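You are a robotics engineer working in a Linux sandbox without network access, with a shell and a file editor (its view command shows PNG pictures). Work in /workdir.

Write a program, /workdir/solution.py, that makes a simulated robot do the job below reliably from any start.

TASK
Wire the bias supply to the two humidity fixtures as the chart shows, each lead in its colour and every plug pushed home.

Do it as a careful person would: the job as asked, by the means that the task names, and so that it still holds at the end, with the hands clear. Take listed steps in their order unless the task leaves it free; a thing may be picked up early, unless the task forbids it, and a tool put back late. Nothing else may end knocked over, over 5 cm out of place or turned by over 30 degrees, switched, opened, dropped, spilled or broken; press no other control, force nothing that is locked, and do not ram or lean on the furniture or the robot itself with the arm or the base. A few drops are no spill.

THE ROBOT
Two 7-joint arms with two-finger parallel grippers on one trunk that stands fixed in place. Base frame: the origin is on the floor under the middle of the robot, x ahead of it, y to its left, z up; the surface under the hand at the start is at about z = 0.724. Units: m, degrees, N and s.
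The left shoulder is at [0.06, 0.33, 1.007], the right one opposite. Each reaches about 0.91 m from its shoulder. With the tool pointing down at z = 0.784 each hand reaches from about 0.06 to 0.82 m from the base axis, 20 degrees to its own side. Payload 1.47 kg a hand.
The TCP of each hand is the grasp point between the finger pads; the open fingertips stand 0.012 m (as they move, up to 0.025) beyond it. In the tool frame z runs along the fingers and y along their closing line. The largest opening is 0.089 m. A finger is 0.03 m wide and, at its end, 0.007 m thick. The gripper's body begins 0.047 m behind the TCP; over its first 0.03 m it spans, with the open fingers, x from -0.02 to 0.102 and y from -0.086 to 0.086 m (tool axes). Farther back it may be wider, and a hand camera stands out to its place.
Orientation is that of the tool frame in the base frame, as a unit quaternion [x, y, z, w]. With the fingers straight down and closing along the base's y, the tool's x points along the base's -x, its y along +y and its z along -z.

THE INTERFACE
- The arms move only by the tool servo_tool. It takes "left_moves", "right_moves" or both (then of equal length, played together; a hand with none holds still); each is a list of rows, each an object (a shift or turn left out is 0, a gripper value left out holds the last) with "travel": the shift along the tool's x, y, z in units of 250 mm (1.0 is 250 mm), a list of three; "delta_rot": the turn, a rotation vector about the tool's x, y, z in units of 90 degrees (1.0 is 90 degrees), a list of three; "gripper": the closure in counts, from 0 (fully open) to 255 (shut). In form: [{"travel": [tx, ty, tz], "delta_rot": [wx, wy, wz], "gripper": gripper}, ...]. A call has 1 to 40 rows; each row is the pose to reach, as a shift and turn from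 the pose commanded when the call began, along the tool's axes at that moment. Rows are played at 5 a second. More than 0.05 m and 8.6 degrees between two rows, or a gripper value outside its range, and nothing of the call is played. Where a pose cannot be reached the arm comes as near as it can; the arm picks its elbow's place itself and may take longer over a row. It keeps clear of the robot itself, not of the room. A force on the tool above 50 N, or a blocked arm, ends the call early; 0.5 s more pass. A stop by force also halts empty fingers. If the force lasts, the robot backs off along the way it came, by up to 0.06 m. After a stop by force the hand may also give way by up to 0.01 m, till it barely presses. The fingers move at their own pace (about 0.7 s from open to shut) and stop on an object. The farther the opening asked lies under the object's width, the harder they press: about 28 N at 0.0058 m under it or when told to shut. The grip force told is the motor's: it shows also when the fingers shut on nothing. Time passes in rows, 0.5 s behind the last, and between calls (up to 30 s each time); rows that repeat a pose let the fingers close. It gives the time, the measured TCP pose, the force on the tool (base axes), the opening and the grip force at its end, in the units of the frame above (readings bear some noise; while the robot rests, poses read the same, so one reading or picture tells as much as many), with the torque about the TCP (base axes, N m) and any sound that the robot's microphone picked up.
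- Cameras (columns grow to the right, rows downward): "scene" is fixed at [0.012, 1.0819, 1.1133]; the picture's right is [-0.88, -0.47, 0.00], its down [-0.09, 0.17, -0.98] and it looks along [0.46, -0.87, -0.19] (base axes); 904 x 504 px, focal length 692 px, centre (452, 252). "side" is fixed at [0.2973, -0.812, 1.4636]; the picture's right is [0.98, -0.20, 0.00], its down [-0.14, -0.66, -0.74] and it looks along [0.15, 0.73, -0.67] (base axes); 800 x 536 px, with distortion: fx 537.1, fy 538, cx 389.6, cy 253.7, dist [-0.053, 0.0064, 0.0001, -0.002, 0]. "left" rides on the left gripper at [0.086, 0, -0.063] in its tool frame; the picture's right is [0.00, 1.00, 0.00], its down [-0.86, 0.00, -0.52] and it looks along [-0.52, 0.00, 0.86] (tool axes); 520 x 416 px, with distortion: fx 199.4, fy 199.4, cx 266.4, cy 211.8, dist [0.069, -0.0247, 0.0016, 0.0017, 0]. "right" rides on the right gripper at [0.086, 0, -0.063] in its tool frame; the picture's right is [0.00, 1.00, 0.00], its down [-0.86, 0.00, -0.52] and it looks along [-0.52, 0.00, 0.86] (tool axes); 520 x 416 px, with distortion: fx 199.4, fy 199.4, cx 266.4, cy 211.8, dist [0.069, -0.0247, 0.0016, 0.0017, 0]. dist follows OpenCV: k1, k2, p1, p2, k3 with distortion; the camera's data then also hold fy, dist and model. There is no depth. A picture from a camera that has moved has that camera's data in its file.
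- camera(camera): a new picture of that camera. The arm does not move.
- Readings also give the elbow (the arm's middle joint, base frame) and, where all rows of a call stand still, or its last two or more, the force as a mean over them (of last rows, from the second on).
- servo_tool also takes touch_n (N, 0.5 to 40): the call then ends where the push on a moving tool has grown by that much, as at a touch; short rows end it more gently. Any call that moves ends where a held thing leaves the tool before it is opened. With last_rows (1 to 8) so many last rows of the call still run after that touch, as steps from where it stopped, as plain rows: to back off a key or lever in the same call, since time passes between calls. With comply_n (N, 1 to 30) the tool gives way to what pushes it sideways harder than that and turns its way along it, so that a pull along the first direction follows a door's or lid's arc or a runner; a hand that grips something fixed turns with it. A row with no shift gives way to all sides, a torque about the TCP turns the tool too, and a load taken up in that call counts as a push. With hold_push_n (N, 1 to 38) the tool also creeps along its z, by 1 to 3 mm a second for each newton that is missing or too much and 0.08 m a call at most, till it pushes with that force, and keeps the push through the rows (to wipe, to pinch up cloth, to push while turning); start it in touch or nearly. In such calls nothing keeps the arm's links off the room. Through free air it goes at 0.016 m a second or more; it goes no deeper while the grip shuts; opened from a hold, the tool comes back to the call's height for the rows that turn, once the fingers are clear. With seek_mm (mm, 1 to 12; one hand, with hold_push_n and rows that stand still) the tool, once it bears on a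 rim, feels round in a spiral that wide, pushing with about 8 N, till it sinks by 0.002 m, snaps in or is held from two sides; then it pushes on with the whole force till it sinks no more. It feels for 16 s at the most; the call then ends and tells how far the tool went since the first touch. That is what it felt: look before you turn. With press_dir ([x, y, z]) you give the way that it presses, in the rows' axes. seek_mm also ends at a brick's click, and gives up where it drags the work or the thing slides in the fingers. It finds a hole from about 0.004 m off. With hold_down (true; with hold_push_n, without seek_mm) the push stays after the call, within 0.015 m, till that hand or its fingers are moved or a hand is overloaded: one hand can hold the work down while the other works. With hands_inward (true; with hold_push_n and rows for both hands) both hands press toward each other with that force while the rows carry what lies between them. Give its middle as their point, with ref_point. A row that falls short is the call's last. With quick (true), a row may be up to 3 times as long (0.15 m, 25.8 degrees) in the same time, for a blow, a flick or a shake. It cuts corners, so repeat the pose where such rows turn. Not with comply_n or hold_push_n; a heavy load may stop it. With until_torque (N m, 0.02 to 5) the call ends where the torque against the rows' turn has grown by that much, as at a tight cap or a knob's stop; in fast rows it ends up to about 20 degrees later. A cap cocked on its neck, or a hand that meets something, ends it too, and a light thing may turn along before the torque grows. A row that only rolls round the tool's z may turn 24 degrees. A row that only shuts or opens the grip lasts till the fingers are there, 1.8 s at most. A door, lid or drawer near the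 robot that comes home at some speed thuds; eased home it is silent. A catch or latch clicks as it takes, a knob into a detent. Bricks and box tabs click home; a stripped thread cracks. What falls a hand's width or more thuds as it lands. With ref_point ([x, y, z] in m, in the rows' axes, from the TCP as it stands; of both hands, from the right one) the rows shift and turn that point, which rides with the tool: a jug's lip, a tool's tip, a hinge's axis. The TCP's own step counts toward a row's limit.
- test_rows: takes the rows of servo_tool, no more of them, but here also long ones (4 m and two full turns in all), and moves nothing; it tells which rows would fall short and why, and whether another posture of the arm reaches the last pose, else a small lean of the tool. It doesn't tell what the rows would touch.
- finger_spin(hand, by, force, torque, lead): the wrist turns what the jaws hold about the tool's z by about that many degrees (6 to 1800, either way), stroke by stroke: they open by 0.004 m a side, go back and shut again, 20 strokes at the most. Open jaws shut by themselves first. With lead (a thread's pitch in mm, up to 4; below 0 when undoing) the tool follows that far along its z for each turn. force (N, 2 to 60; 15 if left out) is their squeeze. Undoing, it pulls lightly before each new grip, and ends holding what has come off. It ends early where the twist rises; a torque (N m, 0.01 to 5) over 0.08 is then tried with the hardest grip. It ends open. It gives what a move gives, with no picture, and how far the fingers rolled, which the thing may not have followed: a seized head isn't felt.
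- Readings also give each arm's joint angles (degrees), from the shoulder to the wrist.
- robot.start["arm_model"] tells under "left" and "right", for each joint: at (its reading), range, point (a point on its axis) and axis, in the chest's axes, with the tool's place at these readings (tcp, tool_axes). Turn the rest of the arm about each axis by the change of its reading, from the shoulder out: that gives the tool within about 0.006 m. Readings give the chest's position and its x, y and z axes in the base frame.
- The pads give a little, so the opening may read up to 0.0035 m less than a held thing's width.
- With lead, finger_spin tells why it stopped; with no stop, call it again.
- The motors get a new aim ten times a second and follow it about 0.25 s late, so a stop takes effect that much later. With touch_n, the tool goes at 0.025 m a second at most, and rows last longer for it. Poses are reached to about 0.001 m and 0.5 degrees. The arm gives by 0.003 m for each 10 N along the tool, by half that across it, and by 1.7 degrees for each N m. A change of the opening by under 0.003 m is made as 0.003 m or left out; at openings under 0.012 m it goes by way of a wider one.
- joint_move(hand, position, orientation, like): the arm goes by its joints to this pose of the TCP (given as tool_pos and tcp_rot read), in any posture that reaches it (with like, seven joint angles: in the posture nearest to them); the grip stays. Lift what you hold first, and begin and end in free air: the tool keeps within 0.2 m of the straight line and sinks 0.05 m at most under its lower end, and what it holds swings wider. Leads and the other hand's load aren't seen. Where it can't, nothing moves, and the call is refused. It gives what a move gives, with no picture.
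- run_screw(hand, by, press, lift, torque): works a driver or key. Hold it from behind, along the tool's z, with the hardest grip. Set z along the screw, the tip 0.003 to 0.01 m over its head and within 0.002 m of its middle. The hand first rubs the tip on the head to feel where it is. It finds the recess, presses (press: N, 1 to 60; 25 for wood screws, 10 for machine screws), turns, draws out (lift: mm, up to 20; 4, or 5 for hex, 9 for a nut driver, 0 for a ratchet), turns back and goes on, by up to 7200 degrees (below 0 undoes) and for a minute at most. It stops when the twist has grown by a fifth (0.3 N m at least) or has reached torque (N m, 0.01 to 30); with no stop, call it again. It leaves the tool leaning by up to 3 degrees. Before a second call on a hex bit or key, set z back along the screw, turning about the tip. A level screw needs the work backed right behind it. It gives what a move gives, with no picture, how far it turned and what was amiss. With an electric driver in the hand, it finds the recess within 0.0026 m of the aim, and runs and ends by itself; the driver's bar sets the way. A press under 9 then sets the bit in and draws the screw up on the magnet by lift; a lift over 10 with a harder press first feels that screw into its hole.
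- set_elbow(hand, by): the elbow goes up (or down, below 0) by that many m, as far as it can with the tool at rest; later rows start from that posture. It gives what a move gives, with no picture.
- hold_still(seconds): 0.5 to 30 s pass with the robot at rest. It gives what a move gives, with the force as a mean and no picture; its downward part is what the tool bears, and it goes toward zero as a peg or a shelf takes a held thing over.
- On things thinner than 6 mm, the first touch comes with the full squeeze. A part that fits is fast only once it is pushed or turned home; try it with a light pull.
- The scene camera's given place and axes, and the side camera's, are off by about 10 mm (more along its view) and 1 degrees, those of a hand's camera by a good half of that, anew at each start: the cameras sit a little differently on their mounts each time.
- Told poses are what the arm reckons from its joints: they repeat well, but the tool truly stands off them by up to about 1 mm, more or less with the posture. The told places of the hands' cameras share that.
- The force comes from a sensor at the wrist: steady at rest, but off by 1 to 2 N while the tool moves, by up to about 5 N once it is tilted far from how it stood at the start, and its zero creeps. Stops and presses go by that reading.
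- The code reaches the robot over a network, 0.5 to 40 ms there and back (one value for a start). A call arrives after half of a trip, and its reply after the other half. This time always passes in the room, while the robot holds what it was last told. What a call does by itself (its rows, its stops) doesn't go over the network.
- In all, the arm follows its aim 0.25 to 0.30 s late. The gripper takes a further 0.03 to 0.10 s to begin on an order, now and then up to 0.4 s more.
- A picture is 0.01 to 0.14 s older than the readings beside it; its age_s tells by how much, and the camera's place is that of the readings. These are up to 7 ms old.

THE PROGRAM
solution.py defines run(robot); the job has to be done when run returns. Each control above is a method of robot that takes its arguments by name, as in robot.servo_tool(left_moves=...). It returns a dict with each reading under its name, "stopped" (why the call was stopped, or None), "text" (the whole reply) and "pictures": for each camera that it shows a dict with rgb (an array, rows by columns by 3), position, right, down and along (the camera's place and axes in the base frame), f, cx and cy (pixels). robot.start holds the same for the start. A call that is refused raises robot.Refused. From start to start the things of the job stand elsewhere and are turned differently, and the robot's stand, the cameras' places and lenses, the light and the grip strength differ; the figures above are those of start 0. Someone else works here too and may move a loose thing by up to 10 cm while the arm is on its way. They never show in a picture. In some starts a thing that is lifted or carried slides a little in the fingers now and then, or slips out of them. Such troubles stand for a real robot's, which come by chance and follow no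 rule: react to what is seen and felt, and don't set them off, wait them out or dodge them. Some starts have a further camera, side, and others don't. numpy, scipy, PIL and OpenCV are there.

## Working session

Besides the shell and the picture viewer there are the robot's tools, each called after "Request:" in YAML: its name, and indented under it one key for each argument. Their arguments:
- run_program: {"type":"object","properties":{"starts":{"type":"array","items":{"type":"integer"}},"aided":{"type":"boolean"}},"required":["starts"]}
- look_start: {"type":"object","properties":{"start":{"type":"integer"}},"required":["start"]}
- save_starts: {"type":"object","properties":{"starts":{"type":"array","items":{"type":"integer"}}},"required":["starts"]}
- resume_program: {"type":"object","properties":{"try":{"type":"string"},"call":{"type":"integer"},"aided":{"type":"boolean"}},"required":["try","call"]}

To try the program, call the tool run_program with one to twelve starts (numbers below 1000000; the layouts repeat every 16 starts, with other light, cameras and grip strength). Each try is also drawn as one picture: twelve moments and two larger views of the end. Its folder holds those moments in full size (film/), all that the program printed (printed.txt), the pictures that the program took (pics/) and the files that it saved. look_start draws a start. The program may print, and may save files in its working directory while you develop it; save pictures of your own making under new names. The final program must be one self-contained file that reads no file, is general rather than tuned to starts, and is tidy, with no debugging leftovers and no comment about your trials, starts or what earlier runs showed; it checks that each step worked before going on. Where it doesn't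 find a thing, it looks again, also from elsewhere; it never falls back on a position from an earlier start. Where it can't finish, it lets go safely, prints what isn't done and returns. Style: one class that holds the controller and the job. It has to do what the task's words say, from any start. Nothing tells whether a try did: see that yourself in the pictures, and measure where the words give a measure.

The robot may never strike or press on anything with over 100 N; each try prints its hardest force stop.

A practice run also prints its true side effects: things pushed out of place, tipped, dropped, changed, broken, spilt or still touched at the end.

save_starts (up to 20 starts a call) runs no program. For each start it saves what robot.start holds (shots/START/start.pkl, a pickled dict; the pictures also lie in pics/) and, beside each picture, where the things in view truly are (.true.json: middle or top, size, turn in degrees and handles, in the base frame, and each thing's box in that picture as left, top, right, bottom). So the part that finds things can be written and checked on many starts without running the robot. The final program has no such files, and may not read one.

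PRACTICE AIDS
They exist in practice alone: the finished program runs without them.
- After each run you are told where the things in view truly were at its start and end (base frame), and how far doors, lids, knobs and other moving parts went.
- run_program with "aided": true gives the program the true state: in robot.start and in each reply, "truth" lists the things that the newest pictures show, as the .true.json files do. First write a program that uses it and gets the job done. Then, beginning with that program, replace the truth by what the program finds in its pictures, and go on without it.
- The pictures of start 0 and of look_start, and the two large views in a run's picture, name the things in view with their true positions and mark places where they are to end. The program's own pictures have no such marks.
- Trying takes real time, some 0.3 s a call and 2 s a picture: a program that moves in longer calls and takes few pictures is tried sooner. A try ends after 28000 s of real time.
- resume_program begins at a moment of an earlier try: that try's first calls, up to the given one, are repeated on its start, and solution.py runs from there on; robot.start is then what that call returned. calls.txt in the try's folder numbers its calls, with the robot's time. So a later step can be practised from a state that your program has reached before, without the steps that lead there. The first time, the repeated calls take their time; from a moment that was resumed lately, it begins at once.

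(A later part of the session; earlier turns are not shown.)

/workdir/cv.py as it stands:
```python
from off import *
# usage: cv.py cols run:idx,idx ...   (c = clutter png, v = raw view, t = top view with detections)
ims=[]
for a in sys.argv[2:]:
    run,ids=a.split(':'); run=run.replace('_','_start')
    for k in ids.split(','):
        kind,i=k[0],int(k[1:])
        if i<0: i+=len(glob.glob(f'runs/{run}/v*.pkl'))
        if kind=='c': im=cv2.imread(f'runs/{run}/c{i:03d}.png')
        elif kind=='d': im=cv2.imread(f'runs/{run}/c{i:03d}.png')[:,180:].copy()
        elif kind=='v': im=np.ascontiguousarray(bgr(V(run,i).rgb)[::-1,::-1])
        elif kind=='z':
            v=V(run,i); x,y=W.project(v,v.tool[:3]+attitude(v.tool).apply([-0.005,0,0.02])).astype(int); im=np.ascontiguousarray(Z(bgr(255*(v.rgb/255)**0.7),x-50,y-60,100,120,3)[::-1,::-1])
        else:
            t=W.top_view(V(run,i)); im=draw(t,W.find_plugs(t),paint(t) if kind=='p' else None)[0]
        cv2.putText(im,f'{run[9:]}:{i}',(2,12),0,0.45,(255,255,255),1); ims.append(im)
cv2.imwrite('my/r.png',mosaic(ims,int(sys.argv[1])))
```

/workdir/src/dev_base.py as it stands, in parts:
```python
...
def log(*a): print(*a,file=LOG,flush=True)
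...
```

View /workdir/my/r.png

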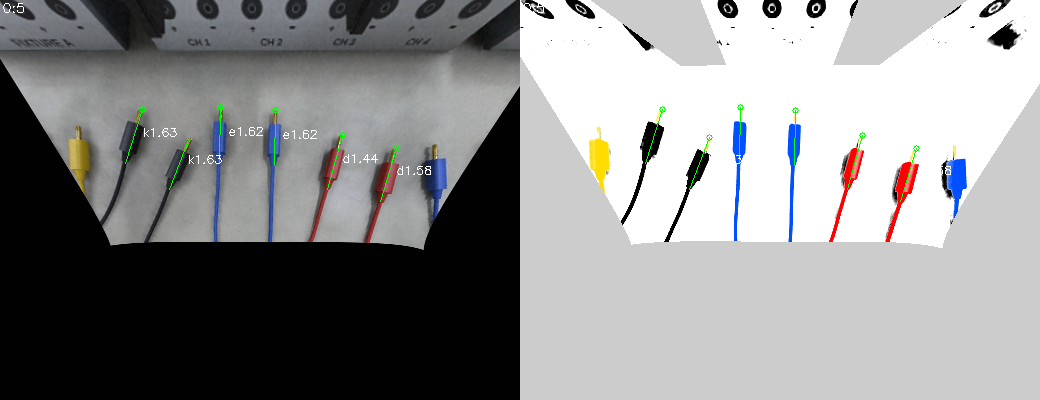

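Request:
run_program:
  starts: [16,23,25,19,24,17,18,21]

```text
start 16: the program ran to its end; ended at 859 s after 649 calls; force stops 0; side effects: none; picture: runs/008_start16/film.png
truly, at the start (base frame, m): red test lead middle [0.413, 0.196, 0.731]; red banana plug middle [0.487, 0.292, 0.734], turned -51.0 degrees; red banana plug middle [0.522, 0.248, 0.734], turned -51.0 degrees; black test lead middle [0.39, 0.093, 0.731]; black banana plug middle [0.519, 0.085, 0.734], turned -99.0 degrees; black banana plug middle [0.498, 0.032, 0.734], turned -106.0 degrees; yellow test lead middle [0.37, 0.131, 0.733]; yellow banana plug middle [0.483, 0.175, 0.734], turned -74.0 degrees; yellow banana plug middle [0.494, 0.137, 0.734], turned -79.0 degrees; blue test lead middle [0.416, -0.044, 0.731]; blue banana plug middle [0.531, -0.005, 0.734], turned -85.0 degrees; blue banana plug middle [0.536, -0.061, 0.734], turned -85.0 degrees; yellow test lead middle [0.494, -0.391, 0.731]; yellow banana plug middle [0.593, -0.322, 0.734], turned -69.0 degrees; yellow banana plug middle [0.613, -0.374, 0.734], turned -69.0 degrees; blue test lead middle [0.408, -0.278, 0.731]
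truly, at the end (base frame, m): red test lead middle [0.488, 0.114, 0.751]; red banana plug middle [0.578, 0.234, 0.77], turned -82.0 degrees; red banana plug middle [0.604, 0.043, 0.77], turned -82.0 degrees; black test lead middle [0.483, 0.091, 0.747]; black banana plug middle [0.583, 0.199, 0.77], turned -82.0 degrees; black banana plug middle [0.609, 0.007, 0.77], turned -82.0 degrees; yellow test lead middle [0.51, 0.018, 0.754]; yellow banana plug middle [0.587, 0.163, 0.77], turned -82.0 degrees; yellow banana plug middle [0.622, -0.1, 0.77], turned -83.0 degrees; blue test lead middle [0.52, -0.017, 0.747]; blue banana plug middle [0.591, 0.127, 0.77], turned -82.0 degrees; blue banana plug middle [0.628, -0.135, 0.77], turned -83.0 degrees; yellow test lead middle [0.543, -0.177, 0.75]; yellow banana plug middle [0.614, -0.028, 0.77], turned -82.0 degrees; yellow banana plug middle [0.649, -0.291, 0.77], turned -83.0 degrees; blue test lead middle [0.474, -0.15, 0.74]
Not done: the blue plug for jack B2.
Not done: the black plug for jack 8.
Not done: the black plug for jack B4.

start 23: the program ran to its end; ended at 721 s after 540 calls; force stops 1, the hardest at 71 N; side effects: none; picture: runs/008_start23/film.png
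truly, at the start (base frame, m): red test lead middle [0.389, 0.204, 0.728]; red banana plug middle [0.504, 0.24, 0.732], turned -86.0 degrees; red banana plug middle [0.508, 0.184, 0.732], turned -86.0 degrees; black test lead middle [0.463, 0.074, 0.728]; black banana plug middle [0.586, 0.043, 0.732], turned -117.0 degrees; black banana plug middle [0.561, -0.007, 0.732], turned -117.0 degrees; yellow test lead middle [0.469, 0.204, 0.733]; yellow banana plug middle [0.576, 0.146, 0.732], turned -132.0 degrees; yellow banana plug middle [0.538, 0.104, 0.732], turned -132.0 degrees; blue test lead middle [0.393, -0.079, 0.729]; blue banana plug middle [0.513, -0.061, 0.732], turned -95.0 degrees; blue banana plug middle [0.508, -0.116, 0.732], turned -95.0 degrees; yellow test lead middle [0.382, -0.34, 0.729]; yellow banana plug middle [0.502, -0.354, 0.732], turned -110.0 degrees; yellow banana plug middle [0.483, -0.406, 0.732], turned -110.0 degrees; blue test lead middle [0.344, -0.226, 0.728]
truly, at the end (base frame, m): red test lead middle [0.554, 0.065, 0.759]; red banana plug middle [0.617, -0.026, 0.768], turned -100.0 degrees; red banana plug middle [0.652, 0.164, 0.768], turned -100.0 degrees; black test lead middle [0.52, 0.06, 0.746]; black banana plug middle [0.646, 0.129, 0.768], turned -100.0 degrees; black banana plug middle [0.611, -0.061, 0.768], turned -100.0 degrees; yellow test lead middle [0.52, -0.018, 0.752]; yellow banana plug middle [0.639, 0.093, 0.768], turned -100.0 degrees; yellow banana plug middle [0.591, -0.167, 0.768], turned -100.0 degrees; blue test lead middle [0.52, -0.073, 0.754]; blue banana plug middle [0.633, 0.058, 0.768], turned -100.0 degrees; blue banana plug middle [0.585, -0.203, 0.768], turned -100.0 degrees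; yellow test lead middle [0.49, -0.22, 0.751]; yellow banana plug middle [0.604, -0.096, 0.768], turned -100.0 degrees; yellow banana plug middle [0.556, -0.357, 0.768], turned -101.0 degrees; blue test lead middle [0.475, -0.249, 0.75]

start 25: the program ran to its end; ended at 792 s after 581 calls; force stops 0; side effects: none; picture: runs/008_start25/film.png
truly, at the start (base frame, m): red test lead middle [0.529, 0.209, 0.729]; red banana plug middle [0.628, 0.279, 0.732], turned -68.0 degrees; red banana plug middle [0.649, 0.227, 0.732], turned -68.0 degrees; black test lead middle [0.37, 0.005, 0.729]; black banana plug middle [0.511, 0.031, 0.732], turned -88.0 degrees; black banana plug middle [0.471, -0.015, 0.732], turned -75.0 degrees; yellow test lead middle [0.431, 0.211, 0.73]; yellow banana plug middle [0.538, 0.148, 0.732], turned -131.0 degrees; yellow banana plug middle [0.499, 0.108, 0.732], turned -134.0 degrees; blue test lead middle [0.366, -0.054, 0.73]; blue banana plug middle [0.486, -0.067, 0.732], turned -108.0 degrees; blue banana plug middle [0.468, -0.119, 0.732], turned -110.0 degrees; yellow test lead middle [0.247, -0.337, 0.728]; yellow banana plug middle [0.356, -0.283, 0.733], turned -77.0 degrees; yellow banana plug middle [0.368, -0.338, 0.732], turned -77.0 degrees; blue test lead middle [0.345, -0.275, 0.731]
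truly, at the end (base frame, m): red test lead middle [0.506, 0.081, 0.746]; red banana plug middle [0.626, 0.161, 0.768], turned -99.0 degrees; red banana plug middle [0.596, -0.03, 0.768], turned -99.0 degrees; black test lead middle [0.493, 0.044, 0.745]; black banana plug middle [0.62, 0.126, 0.768], turned -99.0 degrees; black banana plug middle [0.591, -0.065, 0.768], turned -99.0 degrees; yellow test lead middle [0.499, -0.025, 0.751]; yellow banana plug middle [0.613, 0.09, 0.768], turned -99.0 degrees; yellow banana plug middle [0.574, -0.172, 0.768], turned -99.0 degrees; blue test lead middle [0.497, -0.064, 0.754]; blue banana plug middle [0.609, 0.054, 0.768], turned -99.0 degrees; blue banana plug middle [0.568, -0.207, 0.768], turned -99.0 degrees; yellow test lead middle [0.475, -0.218, 0.75]; yellow banana plug middle [0.585, -0.101, 0.768], turned -99.0 degrees; yellow banana plug middle [0.544, -0.363, 0.768], turned -99.0 degrees; blue test lead middle [0.463, -0.25, 0.744]
Not done: the red plug for jack 7.

start 19: the program ran to its end; ended at 684 s after 504 calls; force stops 0; side effects: none; picture: runs/008_start19/film.png
truly, at the start (base frame, m): red test lead middle [0.389, 0.303, 0.732]; red banana plug middle [0.498, 0.355, 0.736], turned -78.0 degrees; red banana plug middle [0.51, 0.3, 0.736], turned -78.0 degrees; black test lead middle [0.322, 0.011, 0.733]; black banana plug middle [0.431, 0.085, 0.736], turned -68.0 degrees; black banana plug middle [0.441, 0.03, 0.736], turned -69.0 degrees; yellow test lead middle [0.279, 0.117, 0.732]; yellow banana plug middle [0.387, 0.178, 0.736], turned -73.0 degrees; yellow banana plug middle [0.403, 0.125, 0.736], turned -73.0 degrees; blue test lead middle [0.339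, -0.055, 0.733]; blue banana plug middle [0.447, -0.018, 0.736], turned -84.0 degrees; blue banana plug middle [0.465, -0.069, 0.736], turned -84.0 degrees; yellow test lead middle [0.321, -0.294, 0.732]; yellow banana plug middle [0.441, -0.301, 0.736], turned -106.0 degrees; yellow banana plug middle [0.426, -0.355, 0.736], turned -106.0 degrees; blue test lead middle [0.428, -0.283, 0.733]
truly, at the end (base frame, m): red test lead middle [0.437, 0.138, 0.75]; red banana plug middle [0.533, 0.243, 0.772], turned -84.0 degrees; red banana plug middle [0.552, 0.051, 0.772], turned -85.0 degrees; black test lead middle [0.433, 0.1, 0.75]; black banana plug middle [0.536, 0.207, 0.772], turned -85.0 degrees; black banana plug middle [0.556, 0.015, 0.772], turned -85.0 degrees; yellow test lead middle [0.457, 0.029, 0.754]; yellow banana plug middle [0.541, 0.171, 0.772], turned -84.0 degrees; yellow banana plug middle [0.566, -0.092, 0.772], turned -85.0 degrees; blue test lead middle [0.465, -0.004, 0.753]; blue banana plug middle [0.544, 0.135, 0.772], turned -84.0 degrees; blue banana plug middle [0.569, -0.128, 0.772], turned -85.0 degrees; yellow test lead middle [0.48, -0.162, 0.759]; yellow banana plug middle [0.559, -0.021, 0.772], turned -84.0 degrees; yellow banana plug middle [0.584, -0.285, 0.772], turned -85.0 degrees; blue test lead middle [0.475, -0.202, 0.748]

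start 24: the program ran to its end; ended at 182 s after 160 calls; force stops 0; side effects: none; picture: runs/008_start24/film.png
truly, at the start (base frame, m): red test lead middle [0.612, 0.275, 0.717]; red banana plug middle [0.732, 0.261, 0.721], turned -110.0 degrees; red banana plug middle [0.713, 0.209, 0.721], turned -110.0 degrees; black test lead middle [0.437, 0.046, 0.717]; black banana plug middle [0.559, 0.006, 0.721], turned -123.0 degrees; black banana plug middle [0.528, -0.041, 0.721], turned -123.0 degrees; yellow test lead middle [0.398, 0.139, 0.717]; yellow banana plug middle [0.517, 0.107, 0.721], turned -118.0 degrees; yellow banana plug middle [0.491, 0.058, 0.721], turned -118.0 degrees; blue test lead middle [0.404, -0.122, 0.718]; blue banana plug middle [0.521, -0.088, 0.721], turned -88.0 degrees; blue banana plug middle [0.523, -0.144, 0.721], turned -91.0 degrees; yellow test lead middle [0.286, -0.38, 0.717]; yellow banana plug middle [0.403, -0.351, 0.721], turned -89.0 degrees; yellow banana plug middle [0.404, -0.407, 0.721], turned -89.0 degrees; blue test lead middle [0.327, -0.251, 0.717]
truly, at the end (base frame, m): red test lead middle [0.612, 0.275, 0.717]; red banana plug middle [0.732, 0.261, 0.721], turned -110.0 degrees; red banana plug middle [0.713, 0.209, 0.721], turned -110.0 degrees; black test lead middle [0.437, 0.046, 0.717]; black banana plug middle [0.559, 0.006, 0.721], turned -123.0 degrees; black banana plug middle [0.528, -0.041, 0.721], turned -123.0 degrees; yellow test lead middle [0.398, 0.139, 0.717]; yellow banana plug middle [0.517, 0.107, 0.721], turned -118.0 degrees; yellow banana plug middle [0.491, 0.058, 0.721], turned -118.0 degrees; blue test lead middle [0.404, -0.122, 0.718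]; blue banana plug middle [0.521, -0.088, 0.721], turned -88.0 degrees; blue banana plug middle [0.523, -0.144, 0.721], turned -91.0 degrees; yellow test lead middle [0.286, -0.38, 0.717]; yellow banana plug middle [0.403, -0.351, 0.721], turned -89.0 degrees; yellow banana plug middle [0.404, -0.407, 0.721], turned -89.0 degrees; blue test lead middle [0.327, -0.251, 0.717]
Not done: the plugs were not found.

start 17: the program ran to its end; ended at 691 s after 503 calls; force stops 0; side effects: none; picture: runs/008_start17/film.png
truly, at the start (base frame, m): red test lead middle [0.388, 0.206, 0.721]; red banana plug middle [0.465, 0.3, 0.725], turned -52.0 degrees; red banana plug middle [0.498, 0.255, 0.725], turned -53.0 degrees; black test lead middle [0.429, -0.008, 0.721]; black banana plug middle [0.522, 0.067, 0.725], turned -76.0 degrees; black banana plug middle [0.557, 0.022, 0.725], turned -61.0 degrees; yellow test lead middle [0.316, 0.108, 0.721]; yellow banana plug middle [0.43, 0.157, 0.725], turned -73.0 degrees; yellow banana plug middle [0.438, 0.109, 0.725], turned -81.0 degrees; blue test lead middle [0.418, -0.05, 0.723]; blue banana plug middle [0.539, -0.042, 0.725], turned -96.0 degrees; blue banana plug middle [0.53, -0.089, 0.725], turned -98.0 degrees; yellow test lead middle [0.405, -0.395, 0.721]; yellow banana plug middle [0.507, -0.331, 0.725], turned -72.0 degrees; yellow banana plug middle [0.525, -0.385, 0.725], turned -72.0 degrees; blue test lead middle [0.42, -0.244, 0.721]
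truly, at the end (base frame, m): red test lead middle [0.487, 0.116, 0.742]; red banana plug middle [0.589, 0.217, 0.761], turned -87.0 degrees; red banana plug middle [0.599, 0.025, 0.761], turned -87.0 degrees; black test lead middle [0.485, 0.086, 0.738]; black banana plug middle [0.591, 0.181, 0.761], turned -87.0 degrees; black banana plug middle [0.601, -0.011, 0.761], turned -87.0 degrees; yellow test lead middle [0.503, 0.008, 0.744]; yellow banana plug middle [0.592, 0.145, 0.761], turned -87.0 degrees; yellow banana plug middle [0.606, -0.119, 0.761], turned -87.0 degrees; blue test lead middle [0.511, -0.029, 0.74]; blue banana plug middle [0.594, 0.109, 0.761], turned -87.0 degrees; blue banana plug middle [0.608, -0.155, 0.761], turned -88.0 degrees; yellow test lead middle [0.518, -0.184, 0.742]; yellow banana plug middle [0.602, -0.048, 0.761], turned -87.0 degrees; yellow banana plug middle [0.615, -0.312, 0.761], turned -87.0 degrees; blue test lead middle [0.514, -0.23, 0.738]
Not done: the red plug for jack 7.

start 18: the program ran to its end; ended at 744 s after 560 calls; force stops 0; side effects: none; picture: runs/008_start18/film.png
truly, at the start (base frame, m): red test lead middle [0.376, 0.308, 0.713]; red banana plug middle [0.497, 0.308, 0.717], turned -103.0 degrees; red banana plug middle [0.484, 0.254, 0.717], turned -104.0 degrees; black test lead middle [0.325, 0.092, 0.713]; black banana plug middle [0.449, 0.121, 0.717], turned -89.0 degrees; black banana plug middle [0.45, 0.065, 0.717], turned -89.0 degrees; yellow test lead middle [0.278, 0.186, 0.713]; yellow banana plug middle [0.399, 0.212, 0.717], turned -91.0 degrees; yellow banana plug middle [0.399, 0.156, 0.717], turned -91.0 degrees; blue test lead middle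 [0.358, -0.046, 0.713]; blue banana plug middle [0.472, -0.005, 0.717], turned -84.0 degrees; blue banana plug middle [0.479, -0.061, 0.717], turned -84.0 degrees; yellow test lead middle [0.313, -0.355, 0.714]; yellow banana plug middle [0.418, -0.291, 0.717], turned -73.0 degrees; yellow banana plug middle [0.431, -0.347, 0.717], turned -72.0 degrees; blue test lead middle [0.396, -0.296, 0.713]
truly, at the end (base frame, m): red test lead middle [0.437, 0.144, 0.733]; red banana plug middle [0.534, 0.252, 0.753], turned -85.0 degrees; red banana plug middle [0.551, 0.059, 0.753], turned -85.0 degrees; black test lead middle [0.433, 0.109, 0.73]; black banana plug middle [0.537, 0.216, 0.753], turned -85.0 degrees; black banana plug middle [0.554, 0.024, 0.753], turned -85.0 degrees; yellow test lead middle [0.456, 0.038, 0.737]; yellow banana plug middle [0.54, 0.18, 0.753], turned -85.0 degrees; yellow banana plug middle [0.564, -0.084, 0.753], turned -85.0 degrees; blue test lead middle [0.464, 0.003, 0.733]; blue banana plug middle [0.543, 0.144, 0.753], turned -84.0 degrees; blue banana plug middle [0.566, -0.12, 0.753], turned -85.0 degrees; yellow test lead middle [0.478, -0.154, 0.737]; yellow banana plug middle [0.558, -0.012, 0.753], turned -85.0 degrees; yellow banana plug middle [0.58, -0.276, 0.753], turned -85.0 degrees; blue test lead middle [0.473, -0.19, 0.73]

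start 21: the program ran to its end; ended at 775 s after 538 calls; force stops 1, the hardest at 61 N; side effects: none; picture: runs/008_start21/film.png
truly, at the start (base frame, m): red test lead middle [0.461, 0.24, 0.728]; red banana plug middle [0.582, 0.23, 0.731], turned -108.0 degrees; red banana plug middle [0.565, 0.177, 0.731], turned -108.0 degrees; black test lead middle [0.498, 0.057, 0.728]; black banana plug middle [0.622, 0.084, 0.731], turned -91.0 degrees; black banana plug middle [0.621, 0.028, 0.731], turned -91.0 degrees; yellow test lead middle [0.549, 0.21, 0.729]; yellow banana plug middle [0.673, 0.208, 0.731], turned -108.0 degrees; yellow banana plug middle [0.656, 0.155, 0.731], turned -108.0 degrees; blue test lead middle [0.519, -0.025, 0.728]; blue banana plug middle [0.64, -0.026, 0.731], turned -104.0 degrees; blue banana plug middle [0.626, -0.08, 0.731], turned -104.0 degrees; yellow test lead middle [0.414, -0.298, 0.728]; yellow banana plug middle [0.535, -0.299, 0.731], turned -104.0 degrees; yellow banana plug middle [0.521, -0.354, 0.731], turned -104.0 degrees; blue test lead middle [0.421, -0.195, 0.728]
truly, at the end (base frame, m): red test lead middle [0.599, 0.134, 0.749]; red banana plug middle [0.722, 0.21, 0.767], turned -100.0 degrees; red banana plug middle [0.686, 0.02, 0.767], turned -100.0 degrees; black test lead middle [0.588, 0.098, 0.743]; black banana plug middle [0.716, 0.175, 0.767], turned -100.0 degrees; black banana plug middle [0.681, -0.015, 0.767], turned -100.0 degrees; yellow test lead middle [0.592, 0.024, 0.746]; yellow banana plug middle [0.708, 0.139, 0.767], turned -100.0 degrees; yellow banana plug middle [0.662, -0.121, 0.767], turned -101.0 degrees; blue test lead middle [0.589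, -0.011, 0.746]; blue banana plug middle [0.703, 0.104, 0.767], turned -100.0 degrees; blue banana plug middle [0.656, -0.157, 0.767], turned -100.0 degrees; yellow test lead middle [0.563, -0.177, 0.749]; yellow banana plug middle [0.674, -0.051, 0.767], turned -100.0 degrees; yellow banana plug middle [0.627, -0.311, 0.767], turned -100.0 degrees; blue test lead middle [0.546, -0.2, 0.746]
```

```bash
cd /workdir && python sm.py 008
```

```text
== 008_start16
bla>A2 S38(-89,178,-28)c165 pull S39(-89,178,-30)c173 pull S40(-88,178,-30)c169 pull S41(-88,180,-28)c158 PICKFAIL S42(-85,181,-26)c168 pull S43(-121,173,-10)c65 missed missed True
blu>B2 S53(-125,-188,4)c0 nopull False
red>B3 S65m(-118,-29,-14)c215 pull S66(-125,-77,-14)c1275 pull S67(-186,-80,36)c30 pull S68(-181,-77,34)c56 pull S69(-242,-113,36)c0 True
bla>B4 S80(-213,-370,-64)c0 nopull False
bla>8 S87(-309,-226,-100)c0 nopull False
blu>B2 S94(-107,-104,24)c256 pull <#552 stopped in row 2 (right hand): the held thing left the tool; the commanded pose is now the> S99(-108,-87,42)c222 nopull PICKFAIL S100(-111,-84,44)c159 nopull PICKFAIL S101(-111,-83,44)c175 nopull PICKFAIL S102(-111,-84,44)c197 nopull PICKFAIL S103(-111,-84,44)c199 nopull PICKFAIL False
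bla>B4 S110(-213,-370,-64)c0 nopull False
bla>8 S117(-309,-226,-100)c0 nopull False
END 13 real 1939.669 859.4 pulls 15 grip 28 outs 0
== 008_start17
red>7 S41(-96,-11,58)c173 nopull PICKFAIL S43(-94,-12,56)c214 nopull PICKFAIL S44(-93,-12,56)c232 nopull PICKFAIL S45(-93,-12,58)c228 nopull PICKFAIL S46(-93,-12,58)c227 nopull PICKFAIL False
yel>5 S57(-167,220,6)c224 pull S58(-216,219,4)c0 missed missed stuck PUTDOWN S62(-165,67,-8)c0 True
yel>A3 S64(-171,262,58)c97 nopull PICKFAIL S66(-183,262,82)c88 nopull True
red>7 S68(-92,-12,56)c303 nopull PICKFAIL S75(-92,-15,56)c230 nopull False
END 15 real 1316.924 691.0 pulls 3 grip 28 outs 0
== 008_start18
red>1 S42(-59,325,-18)c0 PICKFAIL S43(-58,325,-18)c0 PICKFAIL S44(-59,326,-18)c0 pull S45(-111,336,-14)c0 True
END 16 real 1417.910 744.4 pulls 11 grip 28 outs 2
== 008_start19
red>A1 S45(-41,412,66)c0 pull S46(-107,333,40)c0 missed True
yel>A3 S70(-175,266,76)c64 nopull True
yel>3 S72(-190,-152,14)c9 <#443 stopped in row 4 (left hand): the held thing left the tool; the commanded pose is now the> PUTDOWN S73(-152,-153,0)c101 pull S74(-189,-148,4)c0 True
yel>B1 S76(-196,-252,-96)c55 nopull True
END 16 real 1501.906 684.2 pulls 6 grip 28 outs 0
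== 008_start21
yel>5 S26(-67,253,-8)c0 PUTDOWN S27(-150,86,-30)c47 pull S28(-207,128,-52)c0 True
yel>B1 S47(-98,-232,-70)c0 missed stuck PUTDOWN S50(-158,-129,-42)c75 pull S51(-201,-115,-32)c80 pull S52(-226,-67,-52)c0 True
blu>4 S61(-105,-117,26)c124 nopull PUTDOWN <#398 stopped in row 5 (right hand): the force on the tool passed its limit at 61 N (the reading> S62(-109,-131,34)c110 nopull PUTDOWN S63(-145,-111,42)c230 pull S64(-204,-84,70)c0 True
END 16 real 1692.001 774.7 pulls 9 grip 28 outs 2
== 008_start23
yel>B1 S34(-81,-218,-64)c0 missed True
red>7 S47(-74,-5,48)c319 pull S48(-75,-4,50)c279 pull S49(-102,-1,64)c222 pull S53(-113,1,70)c201 <#326 stopped in row 6 (right hand): the held thing left the tool; the commanded pose is now the> PUTDOWN <#328 stopped in row 6 (right hand): the force on the tool passed its limit at 71 N (the reading> S55(-120,-46,38)c127 nopull PUTDOWN S57(-143,-39,58)c0 True
blu>4 S61(-109,-106,30)c34 missed missed True
red>1 S71(-157,313,16)c1 nopull False
END 16 real 1646.101 721.4 pulls 8 grip 28 outs 0
== 008_start24
END 0 real 197.57136 181.8 pulls 0 grip 0 outs 0
== 008_start25
red>7 S55(-34,27,64)c2948 pull S57(-47,65,84)c0 nopull False
blu>A4 S85(-191,158,16)c50 pull S86(-256,164,88)c0 PICKFAIL S87(-256,164,88)c0 PICKFAIL S88(-256,164,88)c0 nopull PICKFAIL S89(-257,164,88)c0 nopull PICKFAIL S90(-257,164,88)c0 nopull PICKFAIL False
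red>7 S95(-45,63,78)c2268 nopull False
END 15 real 1461.481 792.3 pulls 8 grip 28 outs 0
```

```bash
cd /workdir && cat > lg.sh <<'EOF'
# lg.sh run_start pattern lines
grep -A$3 -m1 "$2" /workdir/runs/$(echo $1 | sed 's/_/_start/')/log.txt | sed -e 's/ q \[[^]]*\]//' -e 's/\.0\b//g' -e 's/err \[\([^ ]* [^ ]* [^ ]*\) [^]]*\]/e[\1]/' -e 's/stopped in row.*hand): the //' -e 's/ t[0-9.]* / /' | cut -c1-${4:-170}
EOF
sh lg.sh 008_21 "SEEN 61" 14; sh lg.sh 008_23 "SEEN 53" 18; sh lg.sh 008_21 "SEEN 26" 11; sh lg.sh 008_19 "SEEN 72" 9; sh lg.sh 008_18 "SEEN 42" 4; sh lg.sh 008_25 "SEEN 86" 5; sh lg.sh 008_16 "SEEN 38" 8;  python cv.py 4 008_21:c61,c62 008_23:c47,c53 008_16:c38,c94,c99 008_17:c41,c64 008_25:c55,c57,c86
```

```text
SEEN 61 blue->4 at [-105, -117] 26 crowd 124 cord 51
PULL None 0
  #393 r [-112.4 -120.2 80 26 0 0] e[0.8 -0.1 -0.7] gap 20.8/0 F [-0.5, 0.3, 0.2]   
  #394 r [-112.4 -120.2 29 26 0 0] e[0.6 0.2 -0.3] gap 20.8/0 F [-0.4, 0.2, 0.3]   
  #395 r [-112.3 -120.1 28.9 25.9 -0 -0.1] e[0.4 0.2 -0.3] gap 12/28 F [-0.2, 0.2, 0.2]   
  #396 r [-139.4 -133.4 130 26 0 0] e[12.4 -5.6 -6.9] gap 12/28 F [30.5, 2.5, -23.5]   
PICK right -1 (0.004, np.float64(0.03)) 0.028625063021204267
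  #397 r [-46 18.1 130 0 0 0] e[-76.1 -155.9 -9] gap 12/28 F [10.4, 2.3, -8.2]  force on the tool changed by as much as was asked; the  
PUTDOWN
  #398 r [-160 -170.6 110 -0 0 0] e[34.7 23.4 4.2] gap 12/28 F [12.4, 7.2, -7.9]  force on the tool passed its limit at 61 N (the reading 
  #399 r [-125.3 -147.2 30 8.4 0 0] e[-3.9 -1.6 -0.1] gap 12/28 F [1, 0.8, 0.6]   
  #400 r [-129.2 -148.8 29.9 8.7 -0.7 -0.4] e[0.2 -0.3 -0.4] gap 20.8/0 F [1.8, 1.3, 1.1]   
  #401 r [-119.2 -148.8 120 8.7 -20 0] e[7.4 -1.2 -5.2] gap 65.2/0 F [21.4, 6, -19.4]   
  #403 view 62 right
  found [('e', -109, -131, 34, 1.63), ('k', -121, -352, -28, 1.58)]
SEEN 53 red->7 at [-113, 1] 70 crowd 201 cord 51
  #323 r [-115.7 -6.1 80 68 0 0] e[-0.5 0.6 0.2] gap 20.7/0 F [-0.2, 0.5, 0.4]   
  #324 r [-115.7 -6.1 29 68 0 0] e[1.2 -0.3 1] gap 21.6/2 F [1.2, -1.1, 2.5]   
  #325 r [-115.4 -6.2 29.3 68.1 -0 -0] e[2.5 -1 0.4] gap 12.3/28 F [4.3, -2.9, 3.5]   
  #326 r [-126.9 -33.9 130 68 0 0] e[5.3 -5 -4.5] gap 12.3/28 F [3.8, -0.1, -3.8]  held thing left the tool; the commanded pose is now the 
PICK right -1 (0.004, np.float64(0.03)) 0.029658687156520425
  #327 r [-46 -90.1 130 0 0 0] e[-45 33.9 -1.1] gap 12/28 F [0, 4.4, -0.8]  force on the tool changed by as much as was asked; the  
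PUTDOWN
  #328 r [-160 -124.2 110 0 0 0] e[28.9 41.3 6.3] gap 12/28 F [7.7, 13.3, 0.1]  force on the tool passed its limit at 71 N (the reading 
  #329 r [-131.1 -82.8 30 9.2 0 0] e[-2.1 -1.4 2.8] gap 12/27 F [1.4, 2.8, 0.6]  force on the tool changed by as much as was asked; the  
  #330 r [-133.2 -84.2 32.8 9.3 -0.2 -0.5] e[-0.8 -2.2 0] gap 21.3/0 F [0.1, 0.5, 0.5]   
  #331 r [-123.2 -84.2 120 9.3 -20 0] e[-0.3 -2.6 -0.6] gap 88.8/0 F [-0.6, 0.3, 0.2]   
  #333 view 54 right
  found [('d', -120, -46, 38, 1.6), ('w', -104, -42, 50, 0.79), ('e', -117, -114, -10, 1.56)]
  #334 r [-110.2 -46.3 120 38 -20 0] e[-0.1 -1.2 0.2] gap 88.8/0 F [-0.4, 0.3, 0.2]   
  #336 view 55 right
  found [('d', -120, -46, 38, 1.52), ('w', -56, 12, -46, 0.82), ('w', -77, 31, 134, 0.79), ('e', -117, -114, -8, 1.52), ('e', -128, -168, -12, 1.5)]
SEEN 55 red->7 at [-120, -46] 38 crowd 127 cord 51
PULL None 0
SEEN 26 yellow->5 at [-67, 253] -8 crowd 0 cord 43
  #114 l [-74.7 254.1 80 -8 0 0] e[0 0 -0] gap 20.8/0 F [0.4, -0.3, -0.1]   
  #115 l [-74.7 254.1 26.5 -8 0 0] e[0.1 0.4 -0.3] gap 20.8/0 F [0.1, -0.3, 0.1]   
  #116 l [-74.7 254.2 26.4 -8 -0 0] e[0.1 0.3 -0.2] gap 12/28 F [-0.1, -0.5, 0.2]   
  #117 l [-74.7 254.1 130 -8 0 0] e[-0.1 -0.1 0.4] gap 12/28 F [-0.2, 0.1, -0.1]   
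PICK left 1 (0.0015, np.float64(0)) 0.026161632379446687
  #118 l [-46 -18.1 130 0 0 0] e[-1.5 9.3 -0.8] gap 12/28 F [-0.1, 0.3, -0.1]   OUT
PUTDOWN
  #119 l [-160 86.3 110 -0 0 0] e[-0.5 -0.3 0.3] gap 12/28 F [0.4, -0.3, 0.3]   
  #120 l [-160.2 86.2 30 -0.1 0 0] e[0.5 0.5 0.4] gap 12/28 F [-0.4, 0.3, -0.2]   
  #121 l [-160 86.3 30.1 -0.1 0 -0] e[0.4 0.2 0.4] gap 20.8/0 F [-0.3, 0.1, 0.1]   
  #122 l [-279.2 430 235.4 30.2 0 0] e[0.1 -0.1 1.1] gap 88.8/0 F [0.3, -0, -0.3]   
SEEN 72 yellow->3 at [-190, -152] 14 crowd 9 cord 30
  #440 l [-198.2 -153.5 80 14 0 0] e[0.4 -0.2 0.2] gap 20.9/0 F [-1, -0.1, 0.2]   
  #441 l [-198.2 -153.5 29 14 0 0] e[0.5 -0 0.4] gap 20.9/0 F [-0.6, -0.1, 1.7]   
  #442 l [-198 -153.5 29.1 14 0 0.1] e[2.6 0.9 0.6] gap 11.7/27 F [2.8, 0.2, 1]   
  #443 l [-227.3 -160.7 130 14 0 0] e[15.9 6.1 -69.8] gap 12.3/28 F [2.4, 2.5, 0.4]  held thing left the tool; the commanded pose is now the  
PICK left 1 (0.004, np.float64(0.03)) 0.029671149780056805
  #444 l [-46.1 54 130 0 0 0] e[-133 -169.4 -53] gap 12.3/28 F [2.3, -5.4, 0.4]  force on the tool changed by as much as was asked; the c 
PUTDOWN
  #445 l [-160 -159.7 110 0 0 0] e[-0.2 2.8 -3.3] gap 12.1/28 F [0.1, 0.5, -0.4]   
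  #446 l [-160.2 -156.9 30 0.3 0 0] e[1 -0.3 8.2] gap 11.7/28 F [1, 1.5, 1.2]  force on the tool changed by as much as was asked; the c 
SEEN 42 red->1 at [-59, 325] -18 crowd 0 cord 26
  #164 r [-66.3 327.7 80 -18 0 0] e[10.8 -10.2 40.4] gap 20.9/0 F [-0, -0.1, 0.2]   OUT
PICK right -1 (0.0015, np.float64(0)) None
  #165 r [-54.6 318.6 120 -18 -0 0] e[-1.2 -1.9 -0.8] gap 88.4/0 F [-0.2, -0.1, 0.2]   
  #167 view 43 right
SEEN 86 blue->A4 at [-256, 164] 88 crowd 0 cord 51
  #480 r [-255.9 155.7 80 88 0 0] e[-0 -0 0] gap 20.8/0 F [0.3, -0.1, 0.3]   
  #481 r [-255.9 155.7 26.5 88 0 0] e[0.2 -0.7 0] gap 20.8/0 F [0.2, -0.1, 0]   
  #482 r [-255.8 155.5 26.5 88 0 0] e[0.2 -0.1 0.2] gap 13.5/28 F [0.2, -0.1, 0.1]   
  #483 r [-255.8 155.5 26.5 88 0 0] e[0.2 -0.1 0.2] gap 21.1/0 F [0.2, -0.1, 0]   
PICK right -1 (0.0015, np.float64(0)) None
SEEN 38 black->A2 at [-89, 178] -28 crowd 165 cord 51
PULL ('left', 1, 0.08, '[-124.3 196.8]', -26, '[-185.5 152.2]', 15) 0.1
  #219 l [-124.3 196.8 80 -26 0 0] e[-0.4 0.3 -0.1] gap 20.8/0 F [-0, -0.1, 0.6]   
  #220 l [-124.3 196.8 22 -26 0 0] e[-0.5 -0.2 3.4] gap 20.8/0 F [-0.2, 0.3, 1.5]  force on the tool changed by as much as was asked; the c 
  #221 l [-124.7 196.6 25.9 -25.8 0.1 0] e[0 0 -0.5] gap 20.8/0 F [0.4, -0.1, 1.2]   
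  #222 l [-124.7 196.6 25.8 -25.8 0.1 -0] e[-0.1 0 -0.4] gap 9.1/28 F [0.2, -0.1, 0.7]   
  #223 l [-124.7 196.6 25.8 -25.8 0.1 -0] e[0 0 -0.3] gap 20.3/0 F [0.3, -0.1, 0.9]   
  #224 l [-79 178.1 120 -28 -20 0] e[0.8 -0.1 -0.4] gap 88.8/0 F [-0.3, -0.1, 1]   
  #226 view 39 left
```

View /workdir/my/r.png

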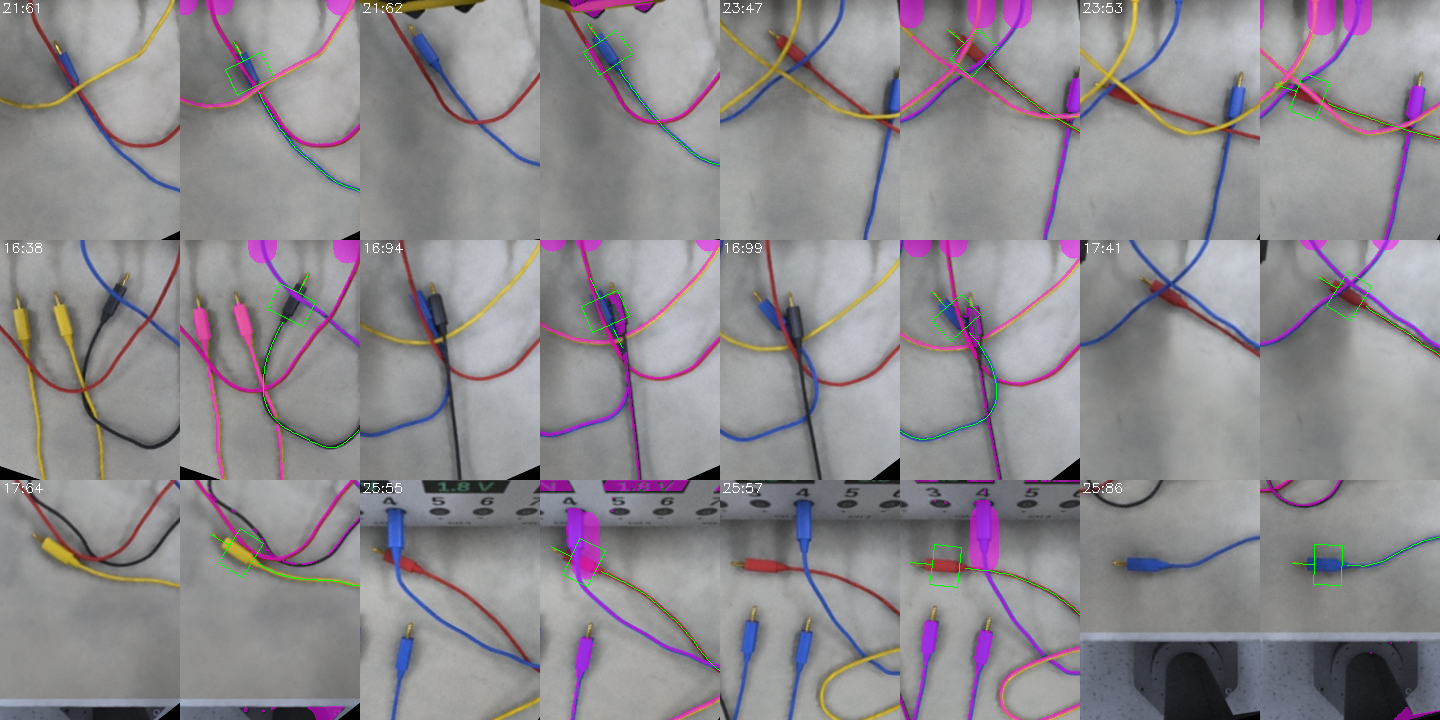

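```bash
cd /workdir && for r in 17 23 25; do grep -A8 "CONNECT red->B3" <(grep -v "^  " runs/008_start$r/log.txt) | cut -c1-120; done; grep -v "^  #" runs/008_start16/log.txt | sed -n '/CONNECT blue->4/,/RESULT B2/p' | cut -c1-200; grep -v "^  #" runs/008_start16/log.txt | sed -n '/CONNECT black->B4/,/RESULT/p' | head -9 | cut -c1-200; grep found runs/008_start24/log.txt | sed -n '7,8p;23,24p'; sh lg.sh 008_23 "SEEN 47" 34 | grep -v "view\|found\| 80 \| 120 "; python cv.py 3 008_16:t45,t47,t74,t86 008_24:t37 008_23:v65
```

```text
CONNECT red->B3 at [-100.0, -76.0] 2
SEEN 39 red->B3 at [-100.0, -76.0] 2 crowd 0 cord 43
PICK right -1 (0.0015, np.float64(0.0)) 0.02662022151887866
PUSH home
RESULT B3 True
CONNECT red->7 at [-102.0, -20.0] 2
SEEN 41 red->7 at [-96.0, -11.0] 58 crowd 173 cord 51
PULL None 0.0
PICK right -1 (0.004, np.float64(0.03)) None
CONNECT red->B3 at [-86.0, -80.0] 0
SEEN 45 red->B3 at [-85.0, -78.0] 0 crowd 0 cord 41
PICK right -1 (0.0015, np.float64(0.0)) 0.026558687156520433
PUSH home
RESULT B3 True
CONNECT red->7 at [-86.0, -25.0] -2
SEEN 47 red->7 at [-74.0, -5.0] 48 crowd 319 cord 51
PULL ('right', -1, 0.29, '[-100.4 -34.6]', 48, '[-199.2 -38.5]', 15) 0.0
SEEN 48 red->7 at [-75.0, -4.0] 50 crowd 279 cord 51
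CONNECT red->B3 at [-78.0, -82.0] -2
SEEN 47 red->B3 at [-77.0, -82.0] 0 crowd 0 cord 43
PICK right -1 (0.0015, np.float64(0.0)) 0.026535066632371374
PUSH home
RESULT B3 True
CONNECT red->7 at [-76.0, -25.0] 2
SEEN 55 red->7 at [-34.0, 27.0] 64 crowd 2948 cord 46
PULL ('right', -1, 0.25, '[-71.0 -44.1]', 53, '[-133.6 -30.8]', 30) 0.0
SEEN 57 red->7 at [-47.0, 65.0] 84 crowd 0 cord 44
CONNECT blue->4 at [-112.0, -93.0] 0
  found [('d', -127, -79, -10, 1.47), ('w', -126, -38, 62, 0.86), ('e', -111, -93, 0, 1.24), ('k', -90, -122, 18, 1.37)]
SEEN 54 blue->4 at [-111.0, -93.0] 0 crowd 1788 cord 49
PULL ('right', -1, 0.07, '[-186.5 -91.5]', -2, '[-210.6 -93.5]', 0) 0.2
  found [('d', -125, -80, -14, 1.42), ('w', -137, -73, -112, 0.85), ('w', -122, -42, 60, 0.8), ('e', -193, -74, 4, 1.58)]
SEEN 55 blue->4 at [-193.0, -74.0] 4 crowd 90 cord 51
PULL ('right', -1, 0.04, '[-248.5 -78.3]', 11, '[-227.4 -93.6]', 30) 0.2
  found [('d', -125, -80, -12, 1.45), ('w', -138, -76, -108, 0.84), ('e', -223, -72, 34, 1.61)]
SEEN 56 blue->4 at [-223.0, -72.0] 34 crowd 24 cord 32
PICK right -1 (0.004, np.float64(0.03)) 0.029092902950140886
PUSH home
RESULT 4 True
CONNECT yellow->5 at [-151.0, 210.0] 36
  found [('w', -142, 239, -110, 1.33), ('w', -116, 291, 34, 1.28), ('e', -111, -5, -60, 0.79), ('k', -339, 193, -14, 0.81)]
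SEEN 58 yellow->A3 at [-116.0, 291.0] 34 crowd 107 cord 51
PULL ('right', -1, 0.06, '[-198.7 234.4]', 31, '[-186.4 291.3]', 0) 0.2
  found [('w', -186, 301, 34, 1.61), ('w', -161, 255, 76, 1.48)]
  found [('w', -161, 256, 76, 1.48)]
SEEN 60 yellow->5 at [-161.0, 256.0] 76 crowd 145 cord 51
PULL ('left', 1, 0.06, '[-213.5 173.3]', 24, '[-199.7 246.0]', 15) 0.2
  found [('w', -200, 221, 12, 1.45)]
SEEN 61 yellow->5 at [-200.0, 221.0] 12 crowd 17 cord 41
PICK left 1 (0.004, np.float64(0.03)) 0.028908854677028195
PUSH home
RESULT 5 True
CONNECT yellow->A3 at [-186.0, 301.0] 34
  found [('w', -180, 284, 88, 1.6)]
SEEN 63 yellow->A3 at [-180.0, 284.0] 88 crowd 0 cord 51
PICK left 1 (0.0015, np.float64(0.0)) 0.02610885467702817
PUSH home
RESULT A3 True
CONNECT red->B3 at [-125.0, -80.0] -12
  found [('d', -124, -80, -18, 1.45), ('d', -118, -29, -14, 1.39), ('w', -131, -42, -124, 0.93), ('w', -141, -77, -98, 0.77), ('e', -83, -110, 2, 1.56), ('k', -221, -241, -86, 1.45)]
SEEN 65 red->7 at [-118.0, -29.0] -14 crowd 215 cord 42
PULL ('right', -1, 0.08, '[-168.1 -16.3]', -14, '[-185.2 -10.7]', -15) 0.3
  found [('d', -178, -9, -16, 1.58), ('d', -125, -77, -14, 1.47), ('w', -77, 32, -132, 0.74), ('e', -118, -98, -30, 1.51), ('e', -136, 45, 128, 0.71), ('k', -232, -241, -84, 1.49)]
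SEEN 66 red->B3 at [-125.0, -77.0] -14 crowd 1275 cord 44
PULL ('right', -1, 0.07, '[-239.6 -60.6]', 4, '[-186.1 -112.4]', 30) 0.3
  found [('d', -186, -80, 36, 1.43), ('e', -110, -110, 4, 1.43), ('k', -309, -226, -100, 1.56)]
SEEN 67 red->B3 at [-186.0, -80.0] 36 crowd 30 cord 51
PULL ('right', -1, 0.05, '[-225.0 -107.8]', 36, '[-246.8 -114.6]', 30) 0.3
  found [('d', -181, -77, 34, 1.41), ('e', -114, 13, -48, 0.77)]
SEEN 68 red->B3 at [-181.0, -77.0] 34 crowd 56 cord 43
PULL ('right', -1, 0.06, '[-242.9 -120.8]', 38, '[-241.4 -112.2]', 30) 0.3
  found [('d', -242, -113, 36, 1.45), ('d', -201, -32, 30, 1.42)]
SEEN 69 red->B3 at [-242.0, -113.0] 36 crowd 0 cord 51
PICK right -1 (0.0015, np.float64(0.03)) 0.02639290295014085
PUSH home
RESULT B3 True
CONNECT red->7 at [-201.0, -32.0] 30
  found [('d', -212, -24, 84, 1.56)]
  found [('d', -213, -24, 84, 1.6), ('e', -115, -108, 8, 1.51), ('k', -109, -119, 8, 1.16)]
SEEN 72 red->7 at [-213.0, -24.0] 84 crowd 0 cord 51
PICK right 1 (0.0015, np.float64(0.0)) 0.026092902950140884
PUSH home
RESULT 7 True
CONNECT black->B4 at [-213.0, -370.0] -64
  found []
  found []
  found []
  found [('e', -104, -102, 26, 1.08), ('k', -109, -119, 10, 1.15)]
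  found []
  found []
  found []
SEEN 80 black->B4 at [-213.0, -370.0] -64 crowd 0 cord 1
PULL None 0.0
RESULT B4 False
CONNECT black->8 at [-309.0, -226.0] -100
  found []
  found []
  found []
  found []
  found []
  found [('e', -124, -115, -154, 0.89), ('k', -108, -119, 12, 1.17)]
  found []
SEEN 87 black->8 at [-309.0, -226.0] -100 crowd 0 cord 1
PULL None 0.0
RESULT 8 False
CONNECT blue->B2 at [-104.0, -102.0] 26
  found [('e', -126, -116, -152, 0.93), ('k', -112, -120, 12, 1.11)]
  found [('e', -126, -116, -154, 0.94), ('k', -111, -119, 12, 1.09)]
  found [('e', -106, -102, 28, 0.97), ('k', -109, -118, 12, 1.14)]
  found [('e', -123, -113, -156, 0.89), ('k', -111, -119, 12, 1.11)]
  found [('w', -161, -452, -178, 0.78), ('w', -137, -448, 4, 0.77)]
  found [('w', -94, 34, -46, 0.75), ('e', -107, -104, 24, 1.18), ('e', -110, 20, 14, 0.87), ('k', -112, -119, 12, 1.15)]
  found [('e', -125, -115, -156, 0.9), ('k', -111, -119, 12, 1.14)]
SEEN 94 blue->B2 at [-107.0, -104.0] 24 crowd 256 cord 6
PULL ('right', -1, 1.25, '[-143.2 -120.4]', 25, '[-189.0 -81.6]', -15) 0.0
  found [('e', -108, -88, 42, 1.02), ('k', -115, -111, 8, 1.31)]
  found [('e', -108, -87, 42, 1.0), ('k', -115, -111, 8, 1.24)]
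  found [('d', -141, -114, -154, 0.7), ('e', -107, -86, 38, 1.01), ('k', -112, -111, 10, 1.24)]
  found [('d', -126, -105, -180, 0.77), ('e', -109, -88, 38, 1.47), ('e', -100, 17, 22, 0.78), ('k', -116, -115, 10, 0.98)]
  found [('e', -108, -87, 42, 1.02), ('k', -116, -111, 8, 1.24)]
SEEN 99 blue->B2 at [-108.0, -87.0] 42 crowd 222 cord 51
PULL None 0.0
PICK right -1 (0.004, np.float64(0.03)) None
  found [('e', -111, -84, 44, 1.13), ('k', -117, -113, 4, 1.22)]
SEEN 100 blue->B2 at [-111.0, -84.0] 44 crowd 159 cord 51
PULL None 0.0
PICK right -1 (0.004, np.float64(0.0)) None
  found [('e', -111, -83, 44, 1.09), ('k', -116, -112, 4, 1.24)]
SEEN 101 blue->B2 at [-111.0, -83.0] 44 crowd 175 cord 51
PULL None 0.0
PICK right -1 (0.004, np.float64(0.03)) None
  found [('e', -111, -84, 44, 1.11), ('k', -116, -111, 4, 1.22)]
SEEN 102 blue->B2 at [-111.0, -84.0] 44 crowd 197 cord 51
PULL None 0.0
PICK right -1 (0.004, np.float64(0.03)) None
  found [('e', -111, -84, 44, 1.08), ('k', -116, -111, 4, 1.23)]
SEEN 103 blue->B2 at [-111.0, -84.0] 44 crowd 199 cord 51
PULL None 0.0
PICK right -1 (0.004, np.float64(0.03)) None
RESULT B2 False
CONNECT black->B4 at [-213.0, -370.0] -64
  found []
  found []
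  found []
  found [('e', -104, -102, 26, 1.08), ('k', -109, -119, 10, 1.15)]
  found []
  found []
  found []
SEEN 80 black->B4 at [-213.0, -370.0] -64 crowd 0 cord 1
  found [('w', -162, 210, -16, 1.63), ('w', -146, 265, -16, 1.61), ('e', -103, 74, 12, 1.55), ('k', -106, 122, -22, 1.58)]
  found [('w', -161, 210, -16, 1.6), ('w', -146, 264, -18, 1.57), ('k', -84, 174, -22, 1.57)]
  found [('w', -162, 211, -16, 1.64), ('w', -146, 265, -16, 1.63), ('e', -103, 73, 12, 1.57), ('k', -106, 122, -22, 1.63), ('k', -85, 174, -22, 1.56)]
  found [('d', 26, 403, -8, 1.51), ('w', -162, 210, -16, 1.64), ('w', -147, 264, -18, 1.63), ('k', -85, 174, -22, 1.62), ('k', -105, 122, -22, 1.57)]
SEEN 47 red->7 at [-74, -5] 48 crowd 319 cord 51
PULL ('right', -1, 0.29, '[-100.4 -34.6]', 48, '[-199.2 -38.5]', 15) 0
  #289 r [-100.4 -34.6 22 48 0 0] e[1.3 -0 15.6] gap 20.7/1 F [1.1, -0.4, 2.2]  force on the tool changed by as much as was asked; the  
  #290 r [-99.1 -34.6 38.1 47.8 0.1 -0.1] e[-1.4 -0.1 0.1] gap 20.4/0 F [1.3, -0.2, 1.7]   
SEEN 48 red->7 at [-75, -4] 50 crowd 279 cord 51
PULL ('right', -1, 0.28, '[-100.7 -33.9]', 48, '[-185.6 -33.4]', 15) 0
  #295 r [-100.7 -33.9 22 48 0 0] e[-0.3 -0.3 7.1] gap 20.7/0 F [0.5, 0.2, 1.8]  force on the tool changed by as much as was asked; the  
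  #296 r [-101 -34.1 29.6 48.3 -0.3 -0.1] e[-0.1 -0 -0.3] gap 20.7/0 F [0.4, 0.5, 1]   
  #297 r [-101 -34.1 29.5 48.3 -0.3 -0.1] e[0 -0.1 -0.3] gap 8.7/27 F [-0.1, 0.5, 0.3]   
  #298 r [-101 -34.1 41.5 48.3 -0.3 -0.1] e[-0.6 -0 -0] gap 8.7/28 F [0, 0.5, 0.2]   
  #299 r [-224.3 -43.7 43 15 0 0] e[90.3 7 -1.1] gap 8.7/28 F [2, 1.6, 0.7]  force on the tool changed by as much as was asked; the  
  #300 r [-133.9 -36.7 41.9 38.7 0 0.1] e[0.4 -0 0.1] gap 20.4/0 F [2.4, 0.7, 1.1]   
SEEN 49 red->7 at [-102, -1] 64 crowd 222 cord 51
PULL ('right', -1, 0.17, '[-126.4 -51.3]', 68, '[-188.5 -51]', 30) 0
  #305 r [-126.4 -51.3 22 66 0 0] e[0.5 0.2 7.2] gap 20.7/0 F [0.2, -0.1, 2.5]  force on the tool changed by as much as was asked; the  
  #306 r [-125.9 -51.1 29.7 66.4 -0.2 -0.1] e[-0.1 -0 -0.3] gap 20.7/0 F [0.2, 0.5, 1.3]   
  #307 r [-125.9 -51.1 29.6 66.4 -0.2 -0.2] e[-0.1 -0 -0.3] gap 1.7/28 F [0, 0.5, 0.6]   
  #308 r [-125.9 -51.1 41.6 66.4 -0.2 -0.2] e[-0.5 -0.3 0.1] gap 1.7/27 F [0.1, 0.2, 0.5]   
  #309 r [-237 -79 43 30 0 0] e[94 24.1 -0.6] gap 1.7/28 F [2.2, 1.3, 0.5]  force on the tool changed by as much as was asked; the  
  #310 r [-143 -54.9 42.4 59.4 0.1 -0] e[0.4 -0.1 -0.1] gap 20.7/0 F [3.6, 2.4, 0.9]   
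```

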